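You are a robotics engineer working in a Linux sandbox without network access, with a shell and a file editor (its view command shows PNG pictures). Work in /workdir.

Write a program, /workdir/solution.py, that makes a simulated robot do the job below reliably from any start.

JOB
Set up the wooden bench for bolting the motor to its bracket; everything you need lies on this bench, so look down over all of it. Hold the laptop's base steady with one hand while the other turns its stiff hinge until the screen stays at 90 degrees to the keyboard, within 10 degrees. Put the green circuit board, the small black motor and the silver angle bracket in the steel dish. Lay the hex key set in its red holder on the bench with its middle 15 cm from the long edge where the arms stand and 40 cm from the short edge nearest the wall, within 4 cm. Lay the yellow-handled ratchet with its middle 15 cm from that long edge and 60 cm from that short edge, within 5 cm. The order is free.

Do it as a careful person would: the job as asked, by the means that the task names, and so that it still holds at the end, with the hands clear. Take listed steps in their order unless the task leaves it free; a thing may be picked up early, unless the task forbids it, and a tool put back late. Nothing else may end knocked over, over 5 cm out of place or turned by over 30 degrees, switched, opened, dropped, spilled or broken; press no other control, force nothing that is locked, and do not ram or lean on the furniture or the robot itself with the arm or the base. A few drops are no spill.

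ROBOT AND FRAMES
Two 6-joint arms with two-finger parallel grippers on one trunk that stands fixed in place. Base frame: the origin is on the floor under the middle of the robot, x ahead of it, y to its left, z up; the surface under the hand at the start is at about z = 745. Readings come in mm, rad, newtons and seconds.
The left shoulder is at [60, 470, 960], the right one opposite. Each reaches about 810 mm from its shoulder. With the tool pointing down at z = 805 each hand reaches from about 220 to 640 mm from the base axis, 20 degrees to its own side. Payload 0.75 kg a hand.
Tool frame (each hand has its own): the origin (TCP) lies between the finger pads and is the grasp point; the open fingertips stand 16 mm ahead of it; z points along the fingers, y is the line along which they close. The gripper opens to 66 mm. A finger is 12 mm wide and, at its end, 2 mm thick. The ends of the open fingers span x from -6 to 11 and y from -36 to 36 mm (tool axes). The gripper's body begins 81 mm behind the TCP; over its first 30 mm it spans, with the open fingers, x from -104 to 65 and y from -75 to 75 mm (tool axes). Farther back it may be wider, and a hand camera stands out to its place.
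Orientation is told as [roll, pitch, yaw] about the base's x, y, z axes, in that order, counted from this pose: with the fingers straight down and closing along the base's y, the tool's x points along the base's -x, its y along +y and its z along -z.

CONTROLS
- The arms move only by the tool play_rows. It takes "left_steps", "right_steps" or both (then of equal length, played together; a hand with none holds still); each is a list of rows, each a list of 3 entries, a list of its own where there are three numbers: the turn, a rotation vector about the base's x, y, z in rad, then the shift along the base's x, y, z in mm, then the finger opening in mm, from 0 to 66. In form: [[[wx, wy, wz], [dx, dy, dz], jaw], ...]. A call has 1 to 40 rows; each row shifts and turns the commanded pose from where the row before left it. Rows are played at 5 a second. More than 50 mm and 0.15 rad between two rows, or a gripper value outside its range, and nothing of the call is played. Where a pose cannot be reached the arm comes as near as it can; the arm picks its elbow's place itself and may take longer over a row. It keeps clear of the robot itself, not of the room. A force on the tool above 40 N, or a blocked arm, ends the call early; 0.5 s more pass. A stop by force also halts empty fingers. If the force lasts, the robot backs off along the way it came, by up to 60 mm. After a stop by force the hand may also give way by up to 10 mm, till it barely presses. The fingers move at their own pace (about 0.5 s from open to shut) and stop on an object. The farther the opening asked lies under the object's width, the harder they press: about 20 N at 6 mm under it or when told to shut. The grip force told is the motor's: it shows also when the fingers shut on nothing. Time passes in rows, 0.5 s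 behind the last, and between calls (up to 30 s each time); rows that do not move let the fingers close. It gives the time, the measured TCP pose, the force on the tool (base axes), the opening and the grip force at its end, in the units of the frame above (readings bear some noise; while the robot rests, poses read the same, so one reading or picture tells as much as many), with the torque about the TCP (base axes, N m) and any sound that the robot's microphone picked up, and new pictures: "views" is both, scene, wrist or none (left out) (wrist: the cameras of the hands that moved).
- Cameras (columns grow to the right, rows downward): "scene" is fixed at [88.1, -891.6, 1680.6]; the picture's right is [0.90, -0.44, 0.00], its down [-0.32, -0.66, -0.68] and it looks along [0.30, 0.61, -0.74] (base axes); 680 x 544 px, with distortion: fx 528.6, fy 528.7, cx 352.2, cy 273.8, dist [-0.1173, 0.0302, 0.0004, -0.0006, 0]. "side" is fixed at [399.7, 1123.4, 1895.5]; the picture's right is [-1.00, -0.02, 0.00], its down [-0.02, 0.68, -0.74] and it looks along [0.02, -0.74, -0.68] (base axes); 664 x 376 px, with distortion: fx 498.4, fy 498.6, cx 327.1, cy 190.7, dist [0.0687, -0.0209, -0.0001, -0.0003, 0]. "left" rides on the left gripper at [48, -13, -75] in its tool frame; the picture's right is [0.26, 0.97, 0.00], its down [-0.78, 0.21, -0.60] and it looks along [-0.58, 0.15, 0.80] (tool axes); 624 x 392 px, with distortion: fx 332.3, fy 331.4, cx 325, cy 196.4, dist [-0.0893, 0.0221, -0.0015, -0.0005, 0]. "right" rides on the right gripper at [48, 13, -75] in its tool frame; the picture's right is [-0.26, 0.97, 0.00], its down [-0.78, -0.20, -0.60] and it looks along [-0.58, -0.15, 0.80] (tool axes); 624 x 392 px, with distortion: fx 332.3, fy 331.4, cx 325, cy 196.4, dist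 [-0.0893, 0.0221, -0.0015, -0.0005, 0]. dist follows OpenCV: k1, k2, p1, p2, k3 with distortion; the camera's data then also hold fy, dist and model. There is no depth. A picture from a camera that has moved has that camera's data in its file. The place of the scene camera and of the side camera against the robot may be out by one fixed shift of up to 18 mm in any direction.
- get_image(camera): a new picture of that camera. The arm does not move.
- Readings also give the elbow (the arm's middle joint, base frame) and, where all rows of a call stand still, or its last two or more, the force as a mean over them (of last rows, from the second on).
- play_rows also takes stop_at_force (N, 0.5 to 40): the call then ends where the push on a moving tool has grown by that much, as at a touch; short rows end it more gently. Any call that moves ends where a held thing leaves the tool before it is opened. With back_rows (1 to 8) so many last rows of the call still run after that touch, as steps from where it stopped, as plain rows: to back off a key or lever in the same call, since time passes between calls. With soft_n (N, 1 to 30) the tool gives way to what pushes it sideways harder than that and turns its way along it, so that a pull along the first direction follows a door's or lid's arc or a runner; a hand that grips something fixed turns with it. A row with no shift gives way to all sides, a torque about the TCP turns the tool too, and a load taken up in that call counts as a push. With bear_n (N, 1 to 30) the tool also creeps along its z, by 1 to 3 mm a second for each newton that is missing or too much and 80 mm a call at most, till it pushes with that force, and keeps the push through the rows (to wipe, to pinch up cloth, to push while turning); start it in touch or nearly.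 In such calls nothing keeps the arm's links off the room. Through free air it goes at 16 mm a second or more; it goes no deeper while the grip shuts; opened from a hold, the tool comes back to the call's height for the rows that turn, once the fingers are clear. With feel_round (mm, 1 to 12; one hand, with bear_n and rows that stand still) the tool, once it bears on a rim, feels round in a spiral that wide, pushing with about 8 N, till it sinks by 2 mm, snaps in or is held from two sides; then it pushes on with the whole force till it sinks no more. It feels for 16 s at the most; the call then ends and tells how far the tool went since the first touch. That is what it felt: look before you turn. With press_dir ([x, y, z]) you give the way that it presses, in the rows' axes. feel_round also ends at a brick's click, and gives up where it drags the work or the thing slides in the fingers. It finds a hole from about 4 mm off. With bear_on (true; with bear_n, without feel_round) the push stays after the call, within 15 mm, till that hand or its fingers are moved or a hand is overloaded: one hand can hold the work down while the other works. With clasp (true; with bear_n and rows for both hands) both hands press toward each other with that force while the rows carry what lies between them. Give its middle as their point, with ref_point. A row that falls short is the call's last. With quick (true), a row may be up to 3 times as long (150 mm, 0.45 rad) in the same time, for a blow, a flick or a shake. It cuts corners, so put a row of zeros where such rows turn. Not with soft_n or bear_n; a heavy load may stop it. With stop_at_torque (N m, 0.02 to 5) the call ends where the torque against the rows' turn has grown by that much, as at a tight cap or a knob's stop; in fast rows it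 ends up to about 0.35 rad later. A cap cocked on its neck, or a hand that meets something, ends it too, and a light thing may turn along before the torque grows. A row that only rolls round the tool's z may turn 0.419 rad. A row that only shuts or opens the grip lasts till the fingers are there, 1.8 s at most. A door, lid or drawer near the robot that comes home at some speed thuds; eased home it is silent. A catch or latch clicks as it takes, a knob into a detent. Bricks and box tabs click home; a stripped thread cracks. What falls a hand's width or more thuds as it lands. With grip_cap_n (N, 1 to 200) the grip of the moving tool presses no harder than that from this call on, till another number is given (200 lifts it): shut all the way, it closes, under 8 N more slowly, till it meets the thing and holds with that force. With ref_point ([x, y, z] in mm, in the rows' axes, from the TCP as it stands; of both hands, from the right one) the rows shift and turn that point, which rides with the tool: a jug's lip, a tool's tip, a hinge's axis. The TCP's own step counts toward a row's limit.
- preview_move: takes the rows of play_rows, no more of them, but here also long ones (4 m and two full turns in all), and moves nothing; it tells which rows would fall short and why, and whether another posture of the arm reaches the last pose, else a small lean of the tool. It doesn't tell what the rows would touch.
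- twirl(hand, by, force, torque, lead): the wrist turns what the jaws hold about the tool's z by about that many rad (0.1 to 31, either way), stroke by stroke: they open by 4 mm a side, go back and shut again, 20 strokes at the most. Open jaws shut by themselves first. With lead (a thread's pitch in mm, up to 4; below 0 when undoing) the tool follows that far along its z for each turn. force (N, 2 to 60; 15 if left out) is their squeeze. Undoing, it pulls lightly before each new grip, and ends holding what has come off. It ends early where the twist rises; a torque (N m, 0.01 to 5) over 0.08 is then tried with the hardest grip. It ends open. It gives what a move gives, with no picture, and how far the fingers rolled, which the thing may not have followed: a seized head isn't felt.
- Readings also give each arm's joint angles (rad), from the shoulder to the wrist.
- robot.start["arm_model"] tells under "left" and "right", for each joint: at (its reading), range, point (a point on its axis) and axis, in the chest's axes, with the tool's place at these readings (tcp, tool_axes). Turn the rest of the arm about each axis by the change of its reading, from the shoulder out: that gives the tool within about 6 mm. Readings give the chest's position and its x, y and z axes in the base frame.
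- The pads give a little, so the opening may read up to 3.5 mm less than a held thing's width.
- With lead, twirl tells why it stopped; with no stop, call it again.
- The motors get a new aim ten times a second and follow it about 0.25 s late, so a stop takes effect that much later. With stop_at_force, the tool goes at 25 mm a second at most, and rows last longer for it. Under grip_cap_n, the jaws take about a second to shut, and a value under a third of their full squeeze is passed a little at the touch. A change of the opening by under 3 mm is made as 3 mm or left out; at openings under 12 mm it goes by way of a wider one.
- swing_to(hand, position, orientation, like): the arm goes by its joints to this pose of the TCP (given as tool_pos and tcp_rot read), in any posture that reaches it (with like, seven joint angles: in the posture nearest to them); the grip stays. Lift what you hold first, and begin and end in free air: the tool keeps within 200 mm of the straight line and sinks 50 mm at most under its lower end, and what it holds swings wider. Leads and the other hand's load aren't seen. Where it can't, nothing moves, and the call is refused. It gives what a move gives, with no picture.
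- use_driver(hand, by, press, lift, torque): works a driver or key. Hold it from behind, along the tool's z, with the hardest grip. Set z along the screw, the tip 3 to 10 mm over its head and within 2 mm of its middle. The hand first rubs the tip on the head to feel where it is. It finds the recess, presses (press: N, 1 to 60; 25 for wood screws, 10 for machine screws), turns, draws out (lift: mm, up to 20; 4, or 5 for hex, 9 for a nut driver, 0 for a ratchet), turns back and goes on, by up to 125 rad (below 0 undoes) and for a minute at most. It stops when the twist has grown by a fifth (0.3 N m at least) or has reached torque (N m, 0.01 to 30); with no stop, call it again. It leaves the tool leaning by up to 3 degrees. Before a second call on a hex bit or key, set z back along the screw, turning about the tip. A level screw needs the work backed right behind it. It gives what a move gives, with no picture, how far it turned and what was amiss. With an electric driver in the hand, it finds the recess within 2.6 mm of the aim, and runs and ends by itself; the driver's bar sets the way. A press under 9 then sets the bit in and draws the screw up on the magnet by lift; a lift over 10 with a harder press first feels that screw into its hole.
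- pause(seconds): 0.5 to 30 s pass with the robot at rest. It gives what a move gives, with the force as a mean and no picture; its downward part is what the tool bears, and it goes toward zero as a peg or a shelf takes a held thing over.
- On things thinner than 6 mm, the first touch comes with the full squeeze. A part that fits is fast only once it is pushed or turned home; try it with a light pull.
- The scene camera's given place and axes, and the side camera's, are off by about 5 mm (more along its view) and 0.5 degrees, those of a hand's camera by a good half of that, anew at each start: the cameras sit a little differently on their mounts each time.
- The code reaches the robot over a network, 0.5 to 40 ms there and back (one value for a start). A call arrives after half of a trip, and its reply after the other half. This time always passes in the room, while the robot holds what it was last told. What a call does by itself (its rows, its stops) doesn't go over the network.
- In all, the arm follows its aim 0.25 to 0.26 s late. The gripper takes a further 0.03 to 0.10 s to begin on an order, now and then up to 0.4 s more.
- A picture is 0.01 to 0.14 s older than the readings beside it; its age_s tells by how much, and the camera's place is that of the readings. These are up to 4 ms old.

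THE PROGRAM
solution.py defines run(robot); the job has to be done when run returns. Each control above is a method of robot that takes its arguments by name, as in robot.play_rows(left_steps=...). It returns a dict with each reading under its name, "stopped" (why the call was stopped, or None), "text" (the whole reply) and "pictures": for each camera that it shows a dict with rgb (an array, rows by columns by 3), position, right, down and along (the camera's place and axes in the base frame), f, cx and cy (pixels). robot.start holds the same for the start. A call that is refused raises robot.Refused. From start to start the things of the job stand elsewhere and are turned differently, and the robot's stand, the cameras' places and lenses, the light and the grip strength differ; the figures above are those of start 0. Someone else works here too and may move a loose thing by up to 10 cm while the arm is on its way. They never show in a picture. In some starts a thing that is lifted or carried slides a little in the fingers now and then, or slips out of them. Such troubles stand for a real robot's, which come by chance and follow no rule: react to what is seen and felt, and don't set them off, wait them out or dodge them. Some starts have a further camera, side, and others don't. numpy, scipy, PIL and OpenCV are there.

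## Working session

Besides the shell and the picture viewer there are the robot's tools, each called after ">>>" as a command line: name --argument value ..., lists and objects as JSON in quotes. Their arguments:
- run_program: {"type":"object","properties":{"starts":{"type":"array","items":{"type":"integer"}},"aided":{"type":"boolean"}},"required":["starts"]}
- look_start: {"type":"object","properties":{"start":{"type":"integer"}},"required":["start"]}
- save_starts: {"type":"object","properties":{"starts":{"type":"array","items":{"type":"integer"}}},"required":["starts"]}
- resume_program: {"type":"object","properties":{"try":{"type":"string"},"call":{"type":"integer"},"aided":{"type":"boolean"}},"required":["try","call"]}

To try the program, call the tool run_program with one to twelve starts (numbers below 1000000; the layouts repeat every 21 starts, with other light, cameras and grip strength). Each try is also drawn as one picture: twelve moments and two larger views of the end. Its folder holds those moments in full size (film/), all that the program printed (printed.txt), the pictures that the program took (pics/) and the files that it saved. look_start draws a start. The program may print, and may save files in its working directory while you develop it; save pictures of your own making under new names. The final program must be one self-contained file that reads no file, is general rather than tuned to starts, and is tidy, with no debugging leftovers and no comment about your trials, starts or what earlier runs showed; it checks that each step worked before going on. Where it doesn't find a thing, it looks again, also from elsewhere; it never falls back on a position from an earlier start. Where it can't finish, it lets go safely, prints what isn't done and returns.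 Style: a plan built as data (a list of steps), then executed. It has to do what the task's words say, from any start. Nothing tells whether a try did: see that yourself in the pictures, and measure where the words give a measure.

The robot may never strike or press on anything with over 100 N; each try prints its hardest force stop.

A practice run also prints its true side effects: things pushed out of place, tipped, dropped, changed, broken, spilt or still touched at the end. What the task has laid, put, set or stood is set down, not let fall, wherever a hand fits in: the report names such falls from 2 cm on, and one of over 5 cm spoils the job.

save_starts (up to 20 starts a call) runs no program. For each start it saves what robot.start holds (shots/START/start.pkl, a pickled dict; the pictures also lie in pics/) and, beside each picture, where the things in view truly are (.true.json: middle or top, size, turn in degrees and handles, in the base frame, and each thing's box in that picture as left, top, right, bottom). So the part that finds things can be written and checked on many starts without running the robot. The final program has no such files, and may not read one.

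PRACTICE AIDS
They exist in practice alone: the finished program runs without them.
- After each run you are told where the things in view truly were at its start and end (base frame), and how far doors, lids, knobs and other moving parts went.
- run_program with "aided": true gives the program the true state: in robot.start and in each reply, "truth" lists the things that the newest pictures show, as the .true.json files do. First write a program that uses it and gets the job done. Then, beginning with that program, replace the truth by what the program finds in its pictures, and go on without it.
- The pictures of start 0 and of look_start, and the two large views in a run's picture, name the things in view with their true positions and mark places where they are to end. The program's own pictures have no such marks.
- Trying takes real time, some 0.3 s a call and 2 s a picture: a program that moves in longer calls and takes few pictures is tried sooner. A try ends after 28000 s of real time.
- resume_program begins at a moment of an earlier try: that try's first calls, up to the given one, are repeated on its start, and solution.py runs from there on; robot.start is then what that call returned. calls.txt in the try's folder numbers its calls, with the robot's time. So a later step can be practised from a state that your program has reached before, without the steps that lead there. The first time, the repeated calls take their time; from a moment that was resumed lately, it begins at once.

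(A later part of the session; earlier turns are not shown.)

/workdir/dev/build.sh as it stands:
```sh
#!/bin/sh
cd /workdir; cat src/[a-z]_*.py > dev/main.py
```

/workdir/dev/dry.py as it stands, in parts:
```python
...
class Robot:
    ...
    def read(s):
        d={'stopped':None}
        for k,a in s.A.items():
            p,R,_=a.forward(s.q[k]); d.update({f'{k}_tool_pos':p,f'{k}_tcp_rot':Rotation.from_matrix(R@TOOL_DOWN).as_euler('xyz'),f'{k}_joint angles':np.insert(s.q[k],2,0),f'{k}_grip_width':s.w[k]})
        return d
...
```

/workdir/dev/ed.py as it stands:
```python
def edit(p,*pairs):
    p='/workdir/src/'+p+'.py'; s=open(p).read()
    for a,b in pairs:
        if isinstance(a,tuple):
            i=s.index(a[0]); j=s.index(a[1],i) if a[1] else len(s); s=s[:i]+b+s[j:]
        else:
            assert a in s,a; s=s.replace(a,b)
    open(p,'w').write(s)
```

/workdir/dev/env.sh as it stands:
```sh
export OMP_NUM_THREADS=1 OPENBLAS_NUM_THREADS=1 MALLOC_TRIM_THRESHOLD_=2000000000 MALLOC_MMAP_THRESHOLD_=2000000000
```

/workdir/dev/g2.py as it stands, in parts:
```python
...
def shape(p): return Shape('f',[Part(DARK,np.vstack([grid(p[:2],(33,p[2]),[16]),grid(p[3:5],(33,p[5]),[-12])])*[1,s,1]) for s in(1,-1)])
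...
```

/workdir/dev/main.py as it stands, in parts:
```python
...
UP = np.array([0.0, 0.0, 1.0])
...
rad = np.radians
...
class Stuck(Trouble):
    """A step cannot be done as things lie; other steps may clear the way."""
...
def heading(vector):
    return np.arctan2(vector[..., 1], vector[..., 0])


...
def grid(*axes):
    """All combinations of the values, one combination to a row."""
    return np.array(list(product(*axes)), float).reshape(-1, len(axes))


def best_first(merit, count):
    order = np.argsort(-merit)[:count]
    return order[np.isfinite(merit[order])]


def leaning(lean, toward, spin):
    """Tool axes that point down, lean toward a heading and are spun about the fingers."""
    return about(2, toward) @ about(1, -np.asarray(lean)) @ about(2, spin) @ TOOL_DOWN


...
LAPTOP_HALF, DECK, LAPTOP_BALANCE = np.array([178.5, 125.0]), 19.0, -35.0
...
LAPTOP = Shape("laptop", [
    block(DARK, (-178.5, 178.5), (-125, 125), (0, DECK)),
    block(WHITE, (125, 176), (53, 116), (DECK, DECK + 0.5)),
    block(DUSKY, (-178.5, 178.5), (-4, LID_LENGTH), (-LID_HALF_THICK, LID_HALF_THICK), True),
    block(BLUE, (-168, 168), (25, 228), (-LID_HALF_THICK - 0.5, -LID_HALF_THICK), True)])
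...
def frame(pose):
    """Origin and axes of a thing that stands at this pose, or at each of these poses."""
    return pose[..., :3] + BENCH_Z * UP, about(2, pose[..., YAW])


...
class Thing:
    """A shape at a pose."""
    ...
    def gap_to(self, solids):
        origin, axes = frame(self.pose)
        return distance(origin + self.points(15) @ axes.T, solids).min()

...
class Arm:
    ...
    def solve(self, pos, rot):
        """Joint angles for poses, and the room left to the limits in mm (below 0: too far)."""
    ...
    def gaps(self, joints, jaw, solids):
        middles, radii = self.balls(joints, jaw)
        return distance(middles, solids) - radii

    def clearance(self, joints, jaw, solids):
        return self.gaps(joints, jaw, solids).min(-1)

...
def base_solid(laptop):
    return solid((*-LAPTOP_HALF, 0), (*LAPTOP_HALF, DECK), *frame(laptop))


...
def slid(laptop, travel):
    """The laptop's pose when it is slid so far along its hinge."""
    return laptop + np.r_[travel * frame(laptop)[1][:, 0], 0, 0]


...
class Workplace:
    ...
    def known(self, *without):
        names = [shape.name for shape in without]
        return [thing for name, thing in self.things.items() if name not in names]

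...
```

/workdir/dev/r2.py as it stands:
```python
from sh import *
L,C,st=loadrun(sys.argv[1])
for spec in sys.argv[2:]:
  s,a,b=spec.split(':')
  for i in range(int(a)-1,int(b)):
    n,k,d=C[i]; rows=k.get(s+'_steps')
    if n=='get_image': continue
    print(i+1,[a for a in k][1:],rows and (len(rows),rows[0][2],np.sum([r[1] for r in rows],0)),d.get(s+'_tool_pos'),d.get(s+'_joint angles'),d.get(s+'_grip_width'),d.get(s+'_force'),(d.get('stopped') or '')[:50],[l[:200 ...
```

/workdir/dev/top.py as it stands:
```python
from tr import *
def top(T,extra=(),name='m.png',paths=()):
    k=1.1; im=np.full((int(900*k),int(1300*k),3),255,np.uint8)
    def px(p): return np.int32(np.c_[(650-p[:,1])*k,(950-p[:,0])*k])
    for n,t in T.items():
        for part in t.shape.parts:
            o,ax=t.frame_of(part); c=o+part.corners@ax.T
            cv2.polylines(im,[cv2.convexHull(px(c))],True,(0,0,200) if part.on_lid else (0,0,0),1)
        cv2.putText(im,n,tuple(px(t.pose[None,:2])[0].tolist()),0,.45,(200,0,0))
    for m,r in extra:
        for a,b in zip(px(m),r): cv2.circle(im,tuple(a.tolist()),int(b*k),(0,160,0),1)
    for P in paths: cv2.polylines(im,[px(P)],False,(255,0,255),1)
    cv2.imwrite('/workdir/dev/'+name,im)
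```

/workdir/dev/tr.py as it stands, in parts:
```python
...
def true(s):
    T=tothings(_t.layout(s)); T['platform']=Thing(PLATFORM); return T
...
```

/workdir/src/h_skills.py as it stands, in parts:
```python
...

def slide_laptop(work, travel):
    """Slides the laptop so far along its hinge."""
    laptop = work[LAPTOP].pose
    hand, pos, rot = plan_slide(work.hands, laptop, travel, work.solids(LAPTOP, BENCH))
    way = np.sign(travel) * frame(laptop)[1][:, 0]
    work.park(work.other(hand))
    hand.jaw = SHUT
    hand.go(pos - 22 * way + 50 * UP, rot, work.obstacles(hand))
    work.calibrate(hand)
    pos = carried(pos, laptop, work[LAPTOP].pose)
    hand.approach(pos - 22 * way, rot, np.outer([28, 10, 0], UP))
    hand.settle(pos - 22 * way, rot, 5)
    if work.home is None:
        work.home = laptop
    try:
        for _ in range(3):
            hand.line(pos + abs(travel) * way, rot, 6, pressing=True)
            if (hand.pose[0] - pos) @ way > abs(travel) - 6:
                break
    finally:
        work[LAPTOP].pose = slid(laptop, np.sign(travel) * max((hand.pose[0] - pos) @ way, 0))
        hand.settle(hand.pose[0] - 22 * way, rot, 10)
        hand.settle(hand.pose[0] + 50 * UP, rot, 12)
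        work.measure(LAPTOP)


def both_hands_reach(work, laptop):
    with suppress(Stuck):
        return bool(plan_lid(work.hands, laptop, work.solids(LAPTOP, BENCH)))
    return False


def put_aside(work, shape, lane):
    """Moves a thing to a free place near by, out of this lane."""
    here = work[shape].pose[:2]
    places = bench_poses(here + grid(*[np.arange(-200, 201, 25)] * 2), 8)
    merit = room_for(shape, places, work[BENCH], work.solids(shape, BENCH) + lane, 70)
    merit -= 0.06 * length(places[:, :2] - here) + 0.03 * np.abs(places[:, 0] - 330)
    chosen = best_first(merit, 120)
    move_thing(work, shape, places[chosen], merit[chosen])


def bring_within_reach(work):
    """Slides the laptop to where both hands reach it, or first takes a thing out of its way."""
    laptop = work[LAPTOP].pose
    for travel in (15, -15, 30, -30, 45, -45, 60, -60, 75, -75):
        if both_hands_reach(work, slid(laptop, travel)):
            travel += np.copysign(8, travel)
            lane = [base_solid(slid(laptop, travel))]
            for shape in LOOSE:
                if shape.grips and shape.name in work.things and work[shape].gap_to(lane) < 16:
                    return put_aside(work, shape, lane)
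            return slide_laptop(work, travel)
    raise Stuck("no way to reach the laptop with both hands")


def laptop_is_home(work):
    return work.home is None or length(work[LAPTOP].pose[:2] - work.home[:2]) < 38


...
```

View /workdir/dev/m.png

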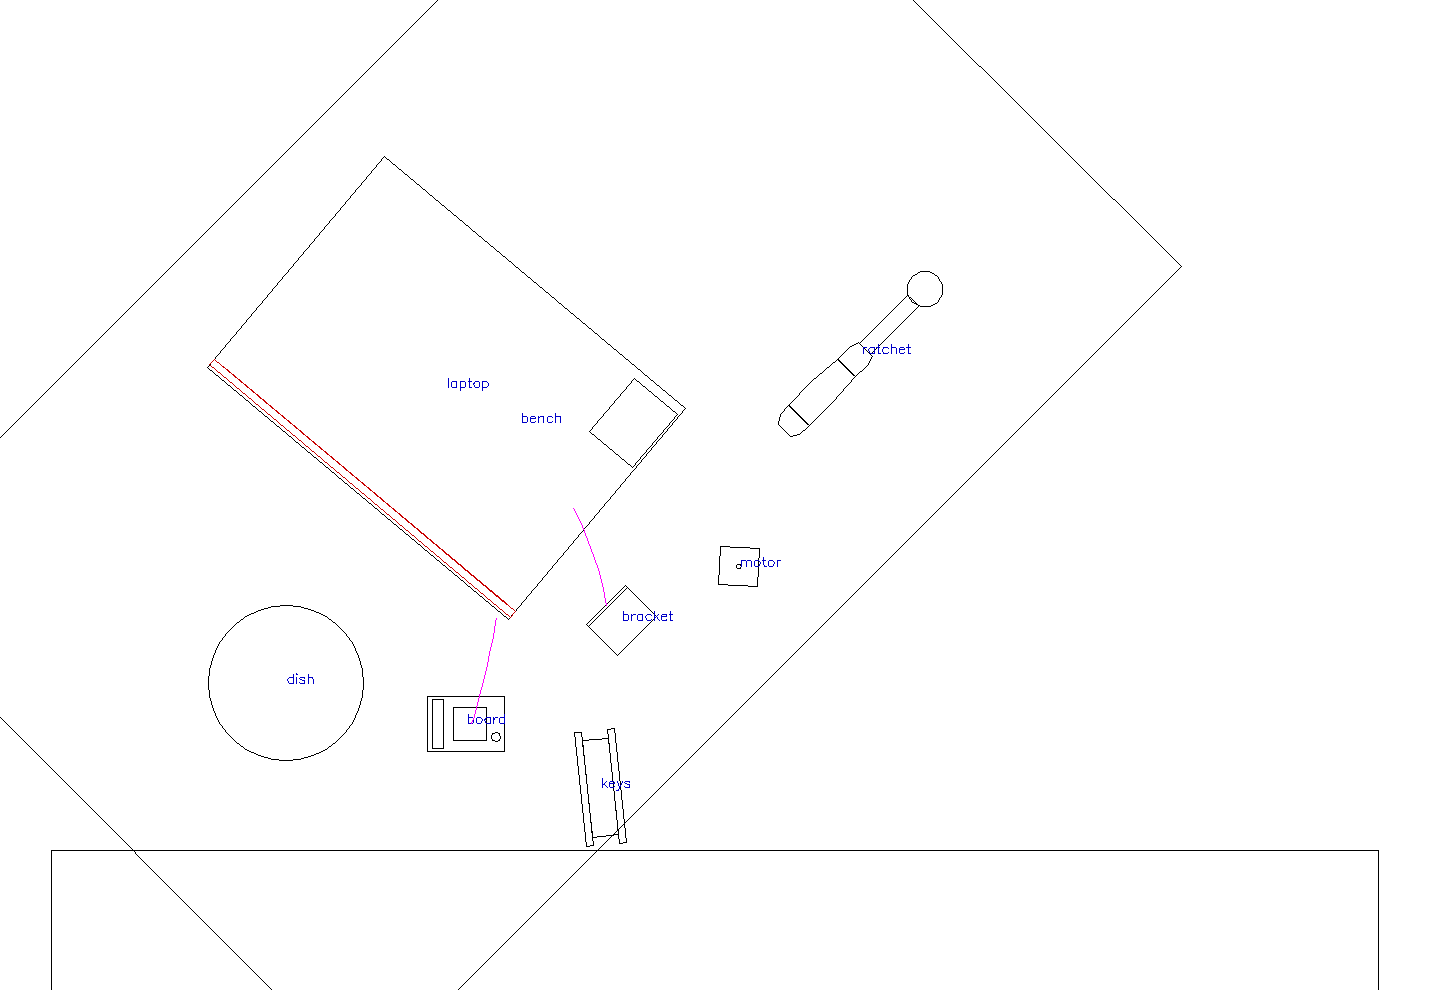

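```bash
cd /workdir && cat > /tmp/e6.py <<'E'
import sys; sys.path.insert(0,'/workdir/dev')
from ed import edit
s=open('/workdir/src/h_skills.py').read()
i=s.index('def put_aside'); j=s.index('def bring_within_reach'); pa=s[i:j]
edit('h_skills',(pa,''),
('''def slide_laptop(work, travel):
    """Slides the laptop so far along its hinge."""
    laptop = work[LAPTOP].pose
''',pa+'''def slide_laptop(work, travel):
    """Slides the laptop so far along its hinge, or first makes room for it and for the hand."""
    laptop = work[LAPTOP].pose
    lane = [base_solid(slid(laptop, np.sign(travel) * far)) for far in (-55, abs(travel) + 55)]
    for thing in work.known():
        if thing.shape.grips and thing.gap_to(lane) < 5:
            return put_aside(work, thing.shape, lane)
'''),
(('def bring_within_reach','def laptop_is_home'),'''def bring_within_reach(work):
    for travel in (15, -15, 30, -30, 45, -45, 60, -60, 75, -75):
        if both_hands_reach(work, slid(work[LAPTOP].pose, travel)):
            return slide_laptop(work, travel + np.copysign(8, travel))
    raise Stuck("no way to reach the laptop with both hands")


'''))
E
python /tmp/e6.py; sh dev/build.sh; . dev/env.sh; cd dev; cat d0.txt | tail -4 | cut -c1-200; (python dry.py 17 38 59 80 > d0.txt 2>&1 &) ; python dry.py 101 122 143 164 > d1.txt 2>&1; sleep 10; cat d0.txt d1.txt | cut -c1-250
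```

```text
3 boa:L0 mot:R40 mot:L14 bra:L40 set:L14 rat:R0 | z [ 98  71 104 115  65  83] len 1579 over 0 rows 854 cpu 27
4 boa:L0 mot:R0 mot:L0 bra:R0 bra:L0 set:L41 rat:R0 | z [ 98  91 102  73 114 108  79] len 1975 over 0 rows 1008 cpu 24
5 boa:L0 mot:L27 bra:L14 set:L27 rat:R0 | z [103 131 115  66  62] len 1539 over 0 rows 704 cpu 23
6 boa:L0 mot:L14 bra:L14 set:L14 rat:R14 | z [100 132 115  64  79] len 1524 over 0 rows 756 cpu 31
17 boa:L14 bra:L0 slid left 68 lean 35 [no way to reach the side of the laptop] boa:L0 mot:L27 bra:L0 set:L27 rat:R28 set:L27 rat:L27 [no way to reach the side of the laptop] set:L27 rat:L27 set:L27 rat:L27 [no way to reach the side of the laptop] se
38 moved motor boa:L14 mot:L14 bra:L0 slid left 68 lean 35 [no way to reach the side of the laptop] boa:L0 mot:L14 bra:L0 set:L27 rat:R28 set:L27 rat:L27 [no way to reach the side of the laptop] set:L27 rat:L27 set:L27 rat:L27 [no way to reach the si
59 moved ratchet boa:L14 bra:L0 slid left 68 lean 35 [no way to reach the side of the laptop] boa:L0 mot:L27 bra:L0 set:L27 rat:R36 set:L27 rat:L27 [no way to reach the side of the laptop] set:L27 rat:L27 set:L27 rat:L27 [no way to reach the side of 
80 moved dish boa:L14 bra:L0 slid left 68 lean 35 [no way to reach the side of the laptop] boa:L0 mot:L27 bra:L0 set:L27 rat:R28 set:L27 rat:L27 [no way to reach the side of the laptop] set:L27 rat:L27 set:L27 rat:L27 [no way to reach the side of the
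7 boa:L14 mot:R
101 moved motor boa:L14 bra:L27 slid left 68 lean 35 [no way to reach the side of the laptop] boa:L0 mot:L14 bra:L27 set:L27 rat:R28 set:L27 rat:L27 [no way to reach the side of the laptop] set:L27 rat:L27 set:L27 rat:L27 [no way to reach the side of
122 moved dish boa:L14 bra:L0 slid left 68 lean 35 [no way to reach the side of the laptop] boa:L0 mot:L27 bra:L0 set:L27 rat:R28 set:L27 rat:L27 [no way to reach the side of the laptop] set:L27 rat:L27 set:L27 rat:L27 [no way to reach the side of th
143 moved dish boa:L14 bra:L0 slid left 68 lean 35 [no way to reach the side of the laptop] boa:L0 mot:L27 bra:L0 set:L27 rat:R28 set:L27 rat:L27 [no way to reach the side of the laptop] set:L27 rat:L27 set:L27 rat:L27 [no way to reach the side of th
164 moved ratchet boa:L14 bra:L0 slid left 68 lean 35 [no way to reach the side of the laptop] boa:L0 mot:L27 bra:L0 set:L27 rat:R29 set:L27 rat:L27 [no way to reach the side of the laptop] set:L27 rat:L27 set:L27 rat:L27 [no way to reach the side of
```

```bash
cd /workdir && . dev/env.sh && cd dev && cat > j10.py <<'E'
from top import *
T=true(17); laptop=slid(T['laptop'].pose,68); laptop[LID]=UPRIGHT
if laptop[0]>640: laptop=slid(laptop,-136)
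print(laptop)
solids=T['platform'].solids()+T['dish'].solids()
for travel in (-68,-31):
  for bal in (-35,-20,0):
    origin, axes = frame(laptop)
    way = np.sign(travel) * axes[:, 0]
    tip = origin - (LAPTOP_HALF[0] + 6) * way + axes @ [0, bal, 7]
    lean, toward, spin = grid(rad([0, 20, 35, 44, 50, 55]), rad(range(-60, 61, 20)), rad([0, 45,-45,90, -90])).T
    stations = np.array([50 * UP - 22 * way, -22 * way, 0 * way, (abs(travel) + 8) * way])
    for arm in (Arm('left'),Arm('right')):
        rot = leaning(lean, heading(tip - arm.shoulder) + toward, spin)
        pos = tip - FINGERTIP * rot[..., 2]
        joints, slack = arm.solve(pos[:, None] + stations, rot[:, None])
        own = arm.gaps(joints[:, :3], SHUT, Thing(LAPTOP, laptop).solids())
        G=np.array([own[:, :2].min((1, 2)) + 10, own[:, 2, FINGER_BALLS:].min(1),
                      arm.gaps(joints[:, 1], SHUT, [BENCH_TOP])[:, FINGER_BALLS:].min(1) + 10,
                      arm.clearance(joints, SHUT, solids).min(1),2*slack.min(1)])
        for i in best_first(G.min(0),2): print(travel,bal,arm.side,tip.round(),np.degrees([lean[i],toward[i],spin[i]]),G[:,i].round())
E
python j10.py
```

```text
[597.3 243.9   0.   -2.3   1.6]
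-68 -35 left [452. 125. 752.] [50. 60.  0.] [ 36.  15.  17.  60. 100.]
-68 -35 left [452. 125. 752.] [ 20.  60. -45.] [ 32.  13.  70.  60. 126.]
-68 -35 right [452. 125. 752.] [ 50.  20. -90.] [ 36.  52.  11.  39. -88.]
-68 -35 right [452. 125. 752.] [50. 20. 45.] [ 36.  54.  23.  39. -88.]
-68 -20 left [463. 115. 752.] [ 35.  60. -45.] [ 35.  22.  49.  60. 109.]
-68 -20 left [463. 115. 752.] [ 50.  60. -45.] [36. 18. 23. 60. 90.]
-68 -20 right [463. 115. 752.] [44.  0. 90.] [ 35.  59.  23.  42. -86.]
-68 -20 right [463. 115. 752.] [44.  0. 45.] [ 36.  39.  34.  42. -86.]
-68 0 left [479. 103. 752.] [ 35.  60. -45.] [35. 39. 49. 60. 93.]
-68 0 left [479. 103. 752.] [ 44.  60. -45.] [36. 37. 34. 60. 84.]
-68 0 right [479. 103. 752.] [44.  0. 90.] [ 35.  60.  23.  43. -83.]
-68 0 right [479. 103. 752.] [44.  0. 45.] [ 36.  49.  34.  43. -83.]
-31 -35 left [452. 125. 752.] [50. 60.  0.] [ 36.  15.  17.  60. 100.]
-31 -35 left [452. 125. 752.] [ 20.  60. -45.] [ 32.  13.  70.  60. 126.]
-31 -35 right [452. 125. 752.] [ 55. -20.   0.] [ 37.  45.   8.  60. -38.]
-31 -35 right [452. 125. 752.] [ 55. -20.  45.] [ 37.  27.  14.  60. -38.]
-31 -20 left [463. 115. 752.] [ 35.  60. -45.] [ 35.  22.  49.  60. 109.]
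-31 -20 left [463. 115. 752.] [ 50.  60. -45.] [36. 18. 23. 60. 90.]
-31 -20 right [463. 115. 752.] [ 55. -20.   0.] [ 37.  47.   8.  60. -35.]
-31 -20 right [463. 115. 752.] [ 55. -20.  45.] [ 37.  30.  14.  60. -35.]
-31 0 left [479. 103. 752.] [ 35.  60. -45.] [35. 39. 49. 60. 93.]
-31 0 left [479. 103. 752.] [ 44.  60. -45.] [36. 37. 34. 60. 84.]
-31 0 right [479. 103. 752.] [ 55. -20.   0.] [ 36.  52.   8.  60. -32.]
-31 0 right [479. 103. 752.] [ 55. -20.  45.] [ 37.  34.  14.  60. -32.]
```

```bash
cd /workdir && cat > /tmp/e7.py <<'E'
import sys; sys.path.insert(0,'/workdir/dev')
from ed import edit
edit('e_lid',
('''    tip = origin - (LAPTOP_HALF[0] + 6) * way + axes @ [0, LAPTOP_BALANCE, 7]
    lean, toward, spin = grid(rad([0, 20, 35, 44, 50, 55]), rad(range(-60, 61, 20)), rad([0, 90, -90])).T
''','''    lean, toward, spin, aside = grid(rad([0, 20, 35, 44, 50, 55]), rad(range(-80, 81, 20)),
                                     rad(range(-90, 91, 45)), (0, 20)).T
    tip = origin - (LAPTOP_HALF[0] + 6) * way + np.outer(LAPTOP_BALANCE + aside, axes[:, 1]) + 7 * UP
'''),
("merit - 8 * lean - 2 * np.abs(spin), -np.inf)","merit - 8 * lean - 2 * np.abs(spin) - 0.2 * aside, -np.inf)"))
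E
python /tmp/e7.py; sh dev/build.sh; . dev/env.sh; cd dev; (python dry.py 17 38 59 80 > d0.txt 2>&1 &) ; python dry.py 101 122 143 164 > d1.txt 2>&1; sleep 10; cat d0.txt d1.txt | cut -c1-250
```

```text
17 boa:L14 bra:L0 slid left 68 lean 35 slid left 68 lean 20 boa:L0 mot:L27 bra:L0 set:L27 rat:R28 | z [ 66  72 106 126 135  85  68] len 1694 over 0 rows 1097 cpu 53
38 moved motor boa:L14 mot:L14 bra:L0 slid left 68 lean 35 slid left 68 lean 20 boa:L0 mot:L14 bra:L14 set:L27 rat:R28 | z [ 66  71  72 106 104 115  85  68] len 1741 over 0 rows 1191 cpu 53
59 moved ratchet boa:L14 bra:L0 slid left 68 lean 35 slid left 68 lean 20 boa:L0 mot:L27 bra:L0 set:L27 rat:R36 | z [ 66  72 106 126 135  85  68] len 1749 over 0 rows 1099 cpu 47
80 moved dish boa:L14 bra:L0 slid left 68 lean 35 slid left 68 lean 20 boa:L0 mot:L27 bra:L0 set:L27 rat:R28 | z [ 72  72 104 123 114  85  68] len 1705 over 0 rows 1104 cpu 60
101 moved motor boa:L14 bra:L27 slid left 68 lean 35 slid left 68 lean 20 boa:L0 mot:L14 bra:L27 set:L27 rat:R28 | z [ 66  74 106 146 162  85  68] len 1870 over 0 rows 1132 cpu 50
122 moved dish boa:L14 bra:L0 slid left 68 lean 35 slid left 68 lean 20 boa:L0 mot:L27 bra:L0 set:L27 rat:R28 | z [ 72  72  95 128 114  85  68] len 1882 over 0 rows 1113 cpu 59
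143 moved dish boa:L14 bra:L0 slid left 68 lean 35 slid left 68 lean 20 boa:L0 mot:L27 bra:L0 set:L27 rat:R28 | z [ 72  72  99 124 114  85  68] len 1852 over 0 rows 1115 cpu 56
164 moved ratchet boa:L14 bra:L0 slid left 68 lean 35 slid left 68 lean 20 boa:L0 mot:L27 bra:L0 set:L27 rat:R29 | z [ 66  72 106 126 135  85  66] len 1766 over 0 rows 1097 cpu 56
```

```bash
cd /workdir && for s in $(ls shots | sort -n); do ls shots/$s/pics | grep -q "side.png" || echo -n "$s "; done; echo; ls shots | wc -l; cat solution.py; cat > solution.py <<'E'
import sys
sys.path.insert(0, '/workdir/dev')
import diag
def run(robot):
    diag.run(robot, 2)
E
```

```text
120
import sys; sys.path.insert(0,'/workdir/dev')
import diag
def run(robot): diag.run(robot,2)
```

>>> run_program --starts '[17,38,59,79]' --aided true

```text
start 17: the program ran to its end; ended at 2285 s after 680 calls; force stops 4, the hardest at 40 N; side effects: none; picture: runs/021_start17/film.png
truly, at the start (base frame, mm): laptop middle [641.0, 296.0, 754.0], turned -130.0 degrees; laptop lid middle [489.0, 421.0, 857.0], turned to 130.3 degrees (shut 0.0, open 135.0); driver board middle [392.0, 201.0, 754.0], turned 29.0 degrees; steel parts dish middle [329.0, 390.0, 767.0], turned -120.0 degrees; stepper motor middle [435.0, -22.0, 774.0], turned -93.0 degrees; angle bracket middle [486.0, 110.0, 760.0], turned -6.0 degrees; hex key set middle [234.0, 104.0, 759.0], turned -174.0 degrees; packing bench top [566.0, 177.0, 745.0], turned -45.0 degrees; ratchet middle [629.0, -133.0, 761.0], turned -45.0 degrees
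truly, at the end (base frame, mm): laptop middle [646.0, 313.0, 754.0], turned -126.0 degrees; laptop lid middle [549.0, 382.0, 887.0], turned to 89.2 degrees (shut 0.0, open 135.0); driver board middle [326.0, 378.0, 759.0], turned 151.0 degrees; steel parts dish middle [330.0, 387.0, 767.0], turned -119.0 degrees; stepper motor middle [345.0, 410.0, 779.0], turned -29.0 degrees; angle bracket middle [319.0, 370.0, 784.0], turned -120.0 degrees; hex key set middle [354.0, 144.0, 759.0], turned 135.0 degrees; packing bench top [566.0, 177.0, 745.0], turned -45.0 degrees; ratchet middle [662.0, -102.0, 761.0], turned -47.0 degrees
truly, parts that move: laptop lid turns from 0 (shut) to 135 (open) degrees: 130.3 at the start, 89.2 to 135 on the way, 89.2 at the end; laptop power button slides from 0 (shut) to 2 (open) mm: -0 at the start, -0 to -0 on the way, -0 at the end
[59 185s] !! turn the laptop's screen to 90 degrees: the left hand was stopped: stopped in row 9 (left hand): the force on the tool passed its limit at 40 N (the readings
[71 234s] !! turn the laptop's screen to 90 degrees: the left hand was stopped: stopped in row 8 (left hand): the arm was blocked (hand on something outside); the command
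[184 638s] !! leave the laptop where it stood: the left hand was stopped: stopped in row 7 (left hand): the force on the tool passed its limit at 40 N (the readings are f
[297 1061s] !! put the circuit board in the dish: no way to reach the circuit board and its place
[305 1102s] !! put the circuit board in the dish: no way to reach the circuit board and its place
[313 1129s] !! put the motor in the dish: the circuit board has to go in first
[313 1129s] !! put the motor in the dish: the circuit board has to go in first
[313 1129s] !! put the angle bracket in the dish: the circuit board has to go in first
[313 1129s] !! put the angle bracket in the dish: the circuit board has to go in first
[342 1206s] !! lay the ratchet at its place: what the right hand held has slipped
[361 1255s] !! lay the ratchet at its place: the fingers have missed the ratchet: they are 0 mm apart
[372 1282s] !! lay the ratchet at its place: the fingers have missed the ratchet: they are 0 mm apart
[382 1310s] !! lay the ratchet at its place: the right hand was stopped: stopped in row 4 (right hand): the force on the tool passed its limit at 40 N (the readings are f
[394 1337s] !! lay the ratchet at its place: what the right hand held has slipped
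[407 1362s] !! lay the ratchet at its place: no way to reach the ratchet and its place
[415 1386s] !! lay the ratchet at its place: no way to reach the ratchet and its place
[497 1677s] !! turn the laptop's screen to 90 degrees: the laptop is not where it was
[578 2004s] !! put the motor in the dish: what the left hand held has slipped
[647 2160s] !! lay the ratchet at its place: no way to reach the ratchet and its place
[655 2181s] !! lay the ratchet at its place: no way to reach the ratchet and its place
[667 2229s] !! lay the ratchet at its place: no way to reach the ratchet and its place
[675 2253s] !! lay the ratchet at its place: no way to reach the ratchet and its place
[680 2266s] !! NOT DONE: lay the ratchet at its place
[680 2266s] end; cpu 1154 wall 3484

start 38: the program ran to its end; ended at 1364 s after 397 calls; force stops 4, the hardest at 40 N; side effects: none; picture: runs/021_start38/film.png
truly, at the start (base frame, mm): laptop middle [641.0, 296.0, 754.0], turned -130.0 degrees; laptop lid middle [489.0, 421.0, 857.0], turned to 130.3 degrees (shut 0.0, open 135.0); driver board middle [392.0, 201.0, 754.0], turned 29.0 degrees; steel parts dish middle [329.0, 390.0, 767.0], turned -120.0 degrees; stepper motor middle [435.0, -22.0, 774.0], turned -93.0 degrees; angle bracket middle [486.0, 110.0, 760.0], turned -6.0 degrees; hex key set middle [234.0, 104.0, 759.0], turned -174.0 degrees; packing bench top [566.0, 177.0, 745.0], turned -45.0 degrees; ratchet middle [629.0, -133.0, 761.0], turned -45.0 degrees
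truly, at the end (base frame, mm): laptop middle [638.0, 294.0, 754.0], turned -129.0 degrees; laptop lid middle [547.0, 369.0, 887.0], turned to 88.6 degrees (shut 0.0, open 135.0); driver board middle [320.0, 374.0, 758.0], turned 151.0 degrees; steel parts dish middle [325.0, 384.0, 767.0], turned -121.0 degrees; stepper motor middle [340.0, 404.0, 779.0], turned -29.0 degrees; angle bracket middle [317.0, 368.0, 782.0], turned -120.0 degrees; hex key set middle [345.0, 131.0, 759.0], turned -30.0 degrees; packing bench top [566.0, 177.0, 745.0], turned -45.0 degrees; ratchet middle [494.0, 23.0, 761.0], turned -15.0 degrees
truly, parts that move: laptop lid turns from 0 (shut) to 135 (open) degrees: 130.3 at the start, 88.6 to 135 on the way, 88.6 at the end; laptop power button slides from 0 (shut) to 2 (open) mm: -0 at the start, -0 to -0 on the way, -0 at the end
[59 182s] !! turn the laptop's screen to 90 degrees: the left hand was stopped: stopped in row 5 (left hand): the force on the tool passed its limit at 40 N (the readings
[70 221s] !! turn the laptop's screen to 90 degrees: the left hand was stopped: stopped in row 7 (left hand): the force on the tool passed its limit at 40 N (the readings
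[123 439s] !! turn the laptop's screen to 90 degrees: the laptop is not where it was
[152 605s] !! leave the laptop where it stood: the left hand was stopped: stopped in row 23 (left hand): the arm was blocked (hand on something outside); the commanded po
[164 646s] !! leave the laptop where it stood: the left hand was stopped: stopped in row 23 (left hand): the arm was blocked (hand on something outside); the commanded po
[176 686s] !! leave the laptop where it stood: the left hand was stopped: stopped in row 23 (left hand): the arm was blocked (hand on something outside); the commanded po
[189 731s] !! leave the laptop where it stood: the left hand was stopped: stopped in row 21 (left hand): the arm was blocked (hand on something outside); the commanded po
[201 770s] !! leave the laptop where it stood: the left hand was stopped: stopped in row 23 (left hand): the force on the tool passed its limit at 40 N (the readings are 
[214 812s] !! leave the laptop where it stood: the left hand was stopped: stopped in row 3 (left hand): the force on the tool passed its limit at 40 N (the readings are f
[368 1282s] !! lay the ratchet at its place: what the right hand held has slipped
[387 1331s] !! lay the ratchet at its place: the fingers have missed the ratchet: they are 17 mm apart
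[397 1340s] end; cpu 699 wall 2259

start 59: the program ran to its end; ended at 1302 s after 398 calls; force stops 5, the hardest at 40 N; side effects: none; picture: runs/021_start59/film.png
truly, at the start (base frame, mm): laptop middle [641.0, 296.0, 754.0], turned -130.0 degrees; laptop lid middle [489.0, 421.0, 857.0], turned to 130.3 degrees (shut 0.0, open 135.0); driver board middle [392.0, 201.0, 754.0], turned 29.0 degrees; steel parts dish middle [329.0, 390.0, 767.0], turned -120.0 degrees; stepper motor middle [435.0, -22.0, 774.0], turned -93.0 degrees; angle bracket middle [486.0, 110.0, 760.0], turned -6.0 degrees; hex key set middle [234.0, 104.0, 759.0], turned -174.0 degrees; packing bench top [566.0, 177.0, 745.0], turned -45.0 degrees; ratchet middle [629.0, -133.0, 761.0], turned -45.0 degrees
truly, at the end (base frame, mm): laptop middle [642.0, 292.0, 754.0], turned -129.0 degrees; laptop lid middle [550.0, 367.0, 887.0], turned to 88.9 degrees (shut 0.0, open 135.0); driver board middle [325.0, 380.0, 758.0], turned 151.0 degrees; steel parts dish middle [329.0, 389.0, 767.0], turned -120.0 degrees; stepper motor middle [348.0, 409.0, 779.0], turned -29.0 degrees; angle bracket middle [316.0, 378.0, 782.0], turned -119.0 degrees; hex key set middle [344.0, 133.0, 759.0], turned 120.0 degrees; packing bench top [566.0, 177.0, 745.0], turned -45.0 degrees; ratchet middle [497.0, -1.0, 761.0], turned -21.0 degrees
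truly, parts that move: laptop lid turns from 0 (shut) to 135 (open) degrees: 130.3 at the start, 88.9 to 135 on the way, 88.9 at the end; laptop power button slides from 0 (shut) to 2 (open) mm: -0 at the start, -0 to -0 on the way, -0 at the end
[33 127s] !! turn the laptop's screen to 90 degrees: the angle bracket lies otherwise than planned
[36 140s] !! turn the laptop's screen to 90 degrees: the angle bracket lies otherwise than planned
[39 157s] !! turn the laptop's screen to 90 degrees: the angle bracket lies otherwise than planned
[69 229s] !! turn the laptop's screen to 90 degrees: the left hand was stopped: stopped in row 7 (left hand): the arm was blocked (hand on something outside); the command
[80 269s] !! turn the laptop's screen to 90 degrees: the left hand was stopped: stopped in row 8 (left hand): the force on the tool passed its limit at 40 N (the readings
[352 1187s] !! lay the ratchet at its place: the right hand was stopped: stopped in row 6 (right hand): the force on the tool passed its limit at 40 N (the readings are f
[361 1212s] !! lay the ratchet at its place: what the right hand held has slipped
[398 1282s] end; cpu 642 wall 2143

start 79: the program ran to its end; ended at 496 s after 158 calls; force stops 0; side effects: none; picture: runs/021_start79/film.png
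truly, at the start (base frame, mm): laptop middle [634.0, -66.0, 754.0], turned -8.0 degrees; laptop lid middle [608.0, -261.0, 857.0], turned to 130.3 degrees (shut 0.0, open 135.0); driver board middle [356.0, 105.0, 754.0], turned -30.0 degrees; steel parts dish middle [441.0, 320.0, 767.0], turned 70.0 degrees; stepper motor middle [286.0, -231.0, 774.0], turned 9.0 degrees; angle bracket middle [252.0, 11.0, 760.0], turned -9.0 degrees; hex key set middle [252.0, 293.0, 759.0], turned -114.0 degrees; packing bench top [475.0, -25.0, 745.0], turned -90.0 degrees; ratchet middle [438.0, -414.0, 761.0], turned 122.0 degrees; laptop power button middle [472.0, -145.0, 764.0], slid to -0.0 (shut 0.0, open 2.0)
truly, at the end (base frame, mm): laptop middle [634.0, -66.0, 754.0], turned -8.0 degrees; laptop lid middle [618.0, -187.0, 886.0], turned to 90.8 degrees (shut 0.0, open 135.0); driver board middle [447.0, 333.0, 758.0], turned -1.0 degrees; steel parts dish middle [444.0, 325.0, 767.0], turned 66.0 degrees; stepper motor middle [447.0, 295.0, 779.0], turned -90.0 degrees; angle bracket middle [438.0, 338.0, 782.0], turned -92.0 degrees; hex key set middle [308.0, 93.0, 759.0], turned -105.0 degrees; packing bench top [475.0, -25.0, 745.0], turned -90.0 degrees; ratchet middle [297.0, -105.0, 761.0], turned -59.0 degrees
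truly, parts that move: laptop lid turns from 0 (shut) to 135 (open) degrees: 130.3 at the start, 90.8 to 130.7 on the way, 90.8 at the end; laptop power button slides from 0 (shut) to 2 (open) mm: -0 at the start, -0 to -0 on the way, -0 at the end
[71 261s] !! put the motor in the dish: the motor lies otherwise than planned
[158 479s] end; cpu 210 wall 866
```

```bash
cd /workdir; grep -v "calibrate\|inspect" runs/021_start38/log.txt | cut -c1-170 | head -75
```

```text
[4 11s] furniture 2 ben:-3,2,-0° lap:-2,2,1°,lid130/130
[9 49s] loose 4 dis:-3,1,0° key:-1,1,-1° boa:-2,1,-0° rat:-4,3,-1° mot:-3,1,-6° bra:-3,1,1°
[9 49s] lid holder right [571.  47. 776.] lean 50 spot [-103.3  210.     0. ] lean 80
[9 49s] move circuit board left final lean 14 roll 0 [290. 227.   0.] 90
[19 96s]  took w 29.0 off [ 2.3 -4.8  2.8]
[29 113s]  put ([298.0, 223.0, 754.0], 88.0, 0, [745.0, 763.0])
[29 113s]  slid ([641.0, 296.0, 754.0], -130.0, 0, [745.0, 764.0])
[29 113s] lid holder right [572.  50. 776.] lean 50 spot [-103.3  210.     0. ] lean 80
[29 113s] move angle bracket left final lean 0 roll 0 [337.  35.   0.] 45
[38 137s]  took w 2.1 off [-3.3 -0.4 -2.3]
[47 154s]  put ([336.0, 35.0, 760.0], 44.0, 0, [745.0, 775.0])
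[47 154s]  slid ([641.0, 296.0, 754.0], -130.0, 0, [745.0, 764.0])
[47 154s] lid holder right [572.  50. 776.] lean 50 spot [-103.3  210.     0. ] lean 80
[47 154s] slide left 68 [717. 464. 765.] lean 35 ([641.0, 296.0, 754.0], -130.0, 0, [745.0, 764.0])
[55 178s]    STOP stopped in row 5 (left hand): the force on the tool passed its limit at 40 N (the readings are from after the 
[59 182s]  measure lap:22,37,-1°,lid134/135!!
[59 182s] !! turn the laptop's screen to 90 degrees: the left hand was stopped: stopped in row 5 (left hand): the force on the tool passed its limit at 40 N (the readings
[59 182s] lid holder right [556.  63. 775.] lean 55 spot [-103.3  210.     0. ] lean 80
[59 182s] slide left 68 [716. 465. 765.] lean 35 ([614.0, 265.0, 754.0], -128.0, 0, [745.0, 764.0])
[65 216s]    STOP stopped in row 7 (left hand): the force on the tool passed its limit at 40 N (the readings are from after the 
[70 221s]  measure lap:-1,5,-0°,lid139/135
[70 221s] !! turn the laptop's screen to 90 degrees: the left hand was stopped: stopped in row 7 (left hand): the force on the tool passed its limit at 40 N (the readings
[70 221s] lid holder right [552.  55. 776.] lean 50 spot [-103.3  210.     0. ] lean 80
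[70 221s] slide left 38 [694. 437. 767.] lean 20 ([614.0, 265.0, 754.0], -128.0, 0, [745.0, 764.0])
[82 269s]  measure lap:13,27,-0°,lid134/135!!
[82 269s]  slid ([599.0, 243.0, 754.0], -128.0, 0, [745.0, 764.0])
[82 269s] lid holder right [552.  55. 776.] lean 50 spot [-103.3  210.     0. ] lean 80
[82 269s] slide left 38 [694. 436. 767.] lean 20 ([599.0, 243.0, 754.0], -128.0, 0, [745.0, 764.0])
[94 314s]  measure lap:20,34,-0°,lid134/135!!
[94 314s]  slid ([593.0, 236.0, 754.0], -128.0, 0, [745.0, 764.0])
[94 314s] lid holder right [552.  54. 776.] lean 50 spot [-103.3  210.     0. ] lean 80
[94 314s] slide left 38 [694. 436. 767.] lean 20 ([593.0, 236.0, 754.0], -128.0, 0, [745.0, 764.0])
[106 359s]  measure lap:23,37,-0°,lid134/135!!
[106 359s]  slid ([590.0, 233.0, 754.0], -128.0, 0, [745.0, 764.0])
[106 359s] lid holder right [553.  55. 776.] lean 50 spot [-103.3  210.     0. ] lean 80
[106 359s] slide left 38 [694. 437. 767.] lean 20 ([590.0, 233.0, 754.0], -128.0, 0, [745.0, 764.0])
[119 404s]  measure lap:13,23,-0°,lid136/135!!
[119 404s]  slid ([590.0, 233.0, 754.0], -128.0, 0, [745.0, 764.0])
[119 404s] lid holder right [522.  95. 776.] lean 50 spot [-103.3  210.     0. ] lean 80
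[123 439s]  measure lap:-2,5,0°,lid136/135
[123 439s] !! turn the laptop's screen to 90 degrees: the laptop is not where it was
[123 439s] lid holder right [535.  81. 776.] lean 50 spot [-103.3  210.     0. ] lean 80
[126 465s]  measure lap:-2,5,0°,lid135/135
[135 519s]  measure lap:-3,5,0°,lid90/90
[142 560s]  measure lap:-3,5,0°,lid90/89
[142 560s] slide left -81 [441. 111. 767.] lean 20 ([590.0, 233.0, 754.0], -128.0, 0, [745.0, 764.0])
[148 601s]    STOP stopped in row 23 (left hand): the arm was blocked (hand on something outside); the commanded pose is now the 
[152 605s]  measure lap:-5,4,0°,lid90/89
[152 605s] !! leave the laptop where it stood: the left hand was stopped: stopped in row 23 (left hand): the arm was blocked (hand on something outside); the commanded po
[153 628s]   let go left [430.  97. 820.] 12.0
[154 630s] slide left -81 [441. 110. 767.] lean 20 ([591.0, 234.0, 754.0], -128.0, 0, [745.0, 764.0])
[160 642s]    STOP stopped in row 23 (left hand): the arm was blocked (hand on something outside); the commanded pose is now the 
[164 646s]  measure lap:-5,4,0°,lid90/89
[164 646s] !! leave the laptop where it stood: the left hand was stopped: stopped in row 23 (left hand): the arm was blocked (hand on something outside); the commanded po
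[165 668s]   let go left [431.  98. 818.] 12.0
[166 669s] slide left -81 [441. 110. 767.] lean 20 ([591.0, 234.0, 754.0], -128.0, 0, [745.0, 764.0])
[172 682s]    STOP stopped in row 23 (left hand): the arm was blocked (hand on something outside); the commanded pose is now the 
[176 686s]  measure lap:-5,4,0°,lid90/89
[176 686s] !! leave the laptop where it stood: the left hand was stopped: stopped in row 23 (left hand): the arm was blocked (hand on something outside); the commanded po
[177 711s]   let go left [432.  96. 819.] 12.0
[178 713s] slide left -81 [441. 110. 767.] lean 20 ([591.0, 234.0, 754.0], -128.0, 0, [745.0, 764.0])
[185 727s]    STOP stopped in row 21 (left hand): the arm was blocked (hand on something outside); the commanded pose is now the 
[189 731s]  measure lap:-5,4,0°,lid90/89
[189 731s] !! leave the laptop where it stood: the left hand was stopped: stopped in row 21 (left hand): the arm was blocked (hand on something outside); the commanded po
[190 751s]   let go left [430.  97. 818.] 12.0
[191 752s] slide left -81 [441. 110. 767.] lean 20 ([591.0, 234.0, 754.0], -128.0, 0, [745.0, 764.0])
[197 766s]    STOP stopped in row 23 (left hand): the force on the tool passed its limit at 40 N (the readings are from after the
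[201 770s]  measure lap:-8,-1,0°,lid90/89
[201 770s] !! leave the laptop where it stood: the left hand was stopped: stopped in row 23 (left hand): the force on the tool passed its limit at 40 N (the readings are 
[202 793s]   let go left [432.  98. 819.] 12.0
[203 794s] slide left -81 [441. 110. 767.] lean 20 ([594.0, 239.0, 754.0], -128.0, 0, [745.0, 764.0])
[210 809s]    STOP stopped in row 3 (left hand): the force on the tool passed its limit at 40 N (the readings are from after the 
[214 812s]  measure lap:-12,-7,1°,lid90/89
[214 812s] !! leave the laptop where it stood: the left hand was stopped: stopped in row 3 (left hand): the force on the tool passed its limit at 40 N (the readings are f
[215 834s]   let go left [436. 102. 818.] 12.0
```

```bash
cd /workdir && . dev/env.sh && cd dev && python r2.py 021_start38 left:50:62 left:66:73 left:78:90 left:148:156| cut -c1-260
```

```text
50 [] (7, 0.0, array([ -5.3,  -3.4, -29.8])) [729.5, 471.0, 790.7] [0.065, 0.998, 0.0, 0.986, -0.4, 0.604, 0.62] 0.0 [-0.7, 0.2, 5.0]  []
51 [] (6, 0.0, array([ 9. , -0.6, -6.8])) [735.5, 471.1, 779.6] [0.066, 1.04, 0.0, 0.944, -0.422, 0.597, 0.646] 0.0 [-23.7, 2.9, 5.2]  []
52 [] (6, 0.0, array([ -8.7,  -0.6, -21.4])) [733.5, 471.0, 768.2] [0.066, 1.054, 0.0, 0.958, -0.442, 0.571, 0.667] 0.0 [6.3, 0.6, 8.0]  []
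53 [] (22, 0.0, array([-52.9, -72.8,  17.9])) [686.4, 435.5, 782.0] [0.152, 0.876, 0.0, 1.285, -0.703, 0.49, 1.035] 0.0 [28.8, 12.1, -0.1]  []
54 [] (12, 0.0, array([-17.2, -33.7, -26.1])) [683.6, 432.2, 782.0] [0.154, 0.864, 0.0, 1.307, -0.696, 0.471, 1.03] 0.0 [24.4, 24.6, 8.6]  []
55 [] (10, 0.0, array([ -2.7, -32.3,  -5.5])) [682.4, 434.7, 782.5] [0.152, 0.862, 0.0, 1.311, -0.698, 0.478, 1.045] 0.0 [-8.3, 1.5, 2.1] stopped in row 5 (left hand): the force on the too []
56 [] (6, 0.0, array([13.5, 19.9, -6.9])) [696.9, 449.6, 782.6] [0.106, 0.897, 0.0, 1.227, -0.534, 0.485, 0.808] 0.0 [-19.4, 1.7, 4.6]  []
57 [] (9, 0.0, array([ 4.4, -3.9, 70.7])) [697.0, 450.6, 823.8] [0.108, 0.827, 0.0, 1.203, -0.463, 0.585, 0.719] 0.0 [4.8, 0.4, -9.3]  []
60 [] (5, 0.0, array([ 29.4,  25.6, -28.8])) [730.7, 473.1, 824.3] [0.063, 0.942, 0.0, 0.979, -0.379, 0.656, 0.6] 0.0 [-24.0, 0.9, 3.3]  []
62 [] (7, 0.0, array([  2.2,  -5.5, -29.4])) [735.4, 470.0, 797.1] [0.066, 0.998, 0.0, 0.974, -0.415, 0.59, 0.641] 0.0 [1.5, 0.1, 4.4]  []
66 [] (6, 0.0, array([12.5, 19.6, -7.6])) [739.8, 490.1, 766.7] [0.033, 1.087, 0.0, 0.89, -0.389, 0.6, 0.597] 0.0 [-26.4, 1.2, 5.0]  []
67 [] (9, 0.0, array([ 4.4,  0.2, 71. ])) [737.7, 491.2, 803.5] [0.03, 1.021, 0.0, 0.885, -0.335, 0.686, 0.522] 0.0 [1.5, -1.1, -9.1]  []
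68 [] (5, 0.0, array([-0.4, -4.4,  8.2])) [740.0, 488.6, 815.0] [0.035, 0.997, 0.0, 0.906, -0.347, 0.663, 0.536] 0.0 [20.3, 0.3, -7.8]  []
71 [] (13, 0.0, array([-32.2, -42.2, -12.4])) [713.2, 445.3, 834.2] [0.024, 1.014, 0.0, 0.716, 0.047, 1.049, -0.869] 0.0 [-30.7, 0.3, 1.0]  []
73 [] (8, 0.0, array([ -6.6,   3.3, -45.4])) [707.9, 450.8, 793.1] [0.03, 1.033, 0.0, 0.819, -0.002, 0.922, -0.848] 0.0 [-0.7, 0.0, 5.6]  []
78 [] (8, 0.0, array([ -0.7, -19.7, -10.4])) [676.1, 407.0, 777.7] [0.113, 0.922, 0.0, 1.101, -0.051, 0.738, -0.73] 0.0 [-12.4, 21.9, 9.3]  []
79 [] (9, 0.0, array([24.2, 71.6,  1.8])) [687.8, 420.6, 770.0] [0.077, 0.991, 0.0, 0.983, 0.003, 0.808, -0.777] 0.0 [-24.1, 1.4, 3.7]  []
80 [] (9, 0.0, array([ 4.7, -3.2, 70.5])) [688.0, 420.0, 808.1] [0.086, 0.935, 0.0, 0.955, -0.023, 0.902, -0.784] 0.0 [1.1, 0.2, -8.2]  []
83 [] (10, 0.0, array([ 17.2,  32. , -12.2])) [711.4, 449.2, 826.4] [0.044, 1.007, 0.0, 0.757, -0.047, 1.011, -0.026] 0.0 [-30.6, 0.7, 1.5]  []
85 [] (7, 0.0, array([ -4.7,  -1.1, -37.7])) [707.6, 448.4, 792.7] [0.038, 1.028, 0.0, 0.831, -0.019, 0.911, -0.045] 0.0 [4.4, -1.1, 4.3]  []
86 [] (6, 0.0, array([ 7.8, -0.5, -8.8])) [711.9, 447.9, 780.1] [0.035, 1.07, 0.0, 0.792, -0.002, 0.906, -0.056] 0.0 [-23.5, 0.3, 4.0]  []
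87 [] (6, 0.0, array([ -7.6,  -2.3, -20.1])) [707.6, 447.6, 764.8] [0.038, 1.082, 0.0, 0.819, -0.012, 0.878, -0.056] 0.0 [8.7, 0.8, 6.2]  []
88 [] (17, 0.0, array([-28.8, -47.1,  22.8])) [680.9, 420.1, 769.2] [0.094, 0.948, 0.0, 1.08, -0.063, 0.728, 0.052] 0.0 [34.4, 4.6, -7.3]  []
89 [] (7, 0.0, array([-10.9, -18.5,  -3.2])) [674.3, 415.1, 772.7] [0.105, 0.923, 0.0, 1.117, -0.073, 0.724, 0.07] 0.0 [30.0, 11.2, -5.7]  []
90 [] (8, 0.0, array([  2.7, -15.2, -11.2])) [676.2, 405.9, 776.6] [0.117, 0.929, 0.0, 1.089, -0.056, 0.752, 0.054] 0.0 [-22.4, 18.2, 9.3]  []
148 [] (23, 0.0, array([69.2, 75. , 16. ])) [440.9, 105.7, 764.2] [0.881, 0.815, 0.0, 1.354, -0.398, 0.925, 0.831] 0.0 [4.7, -6.7, 0.8] stopped in row 23 (left hand): the arm was blocked []
149 [] (5, 0.0, array([-14.6, -17.4,  -5.8])) [426.8, 88.9, 764.4] [0.937, 0.859, 0.0, 1.271, -0.419, 1.031, 0.977] 0.0 [-10.8, 15.7, 4.0]  []
150 [] (8, 0.0, array([ 4.7, -2.3, 66.7])) [427.2, 89.7, 808.0] [0.935, 0.791, 0.0, 1.243, -0.394, 1.138, 0.935] 0.0 [0.9, -1.9, -9.0]  []
153 [] (3, 12.0, array([0., 0., 0.])) [428.6, 87.2, 815.4] [0.934, 0.778, 0.0, 1.236, -0.387, 1.14, 0.932] 12.0 [8.0, -11.7, -4.5]  []
154 [] (6, 12.0, array([-12.9,  -9.5,  35.8])) [416.8, 80.0, 843.0] [0.96, 0.742, 0.0, 1.208, -0.375, 1.225, 0.925] 12.0 [1.6, -0.9, -8.8]  []
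155 [] (5, 0.0, array([  7.8,  11.3, -51.9])) [426.3, 84.8, 818.0] [0.942, 0.764, 0.0, 1.255, -0.394, 1.124, 0.944] 0.0 [0.3, -2.4, 5.1]  []
```

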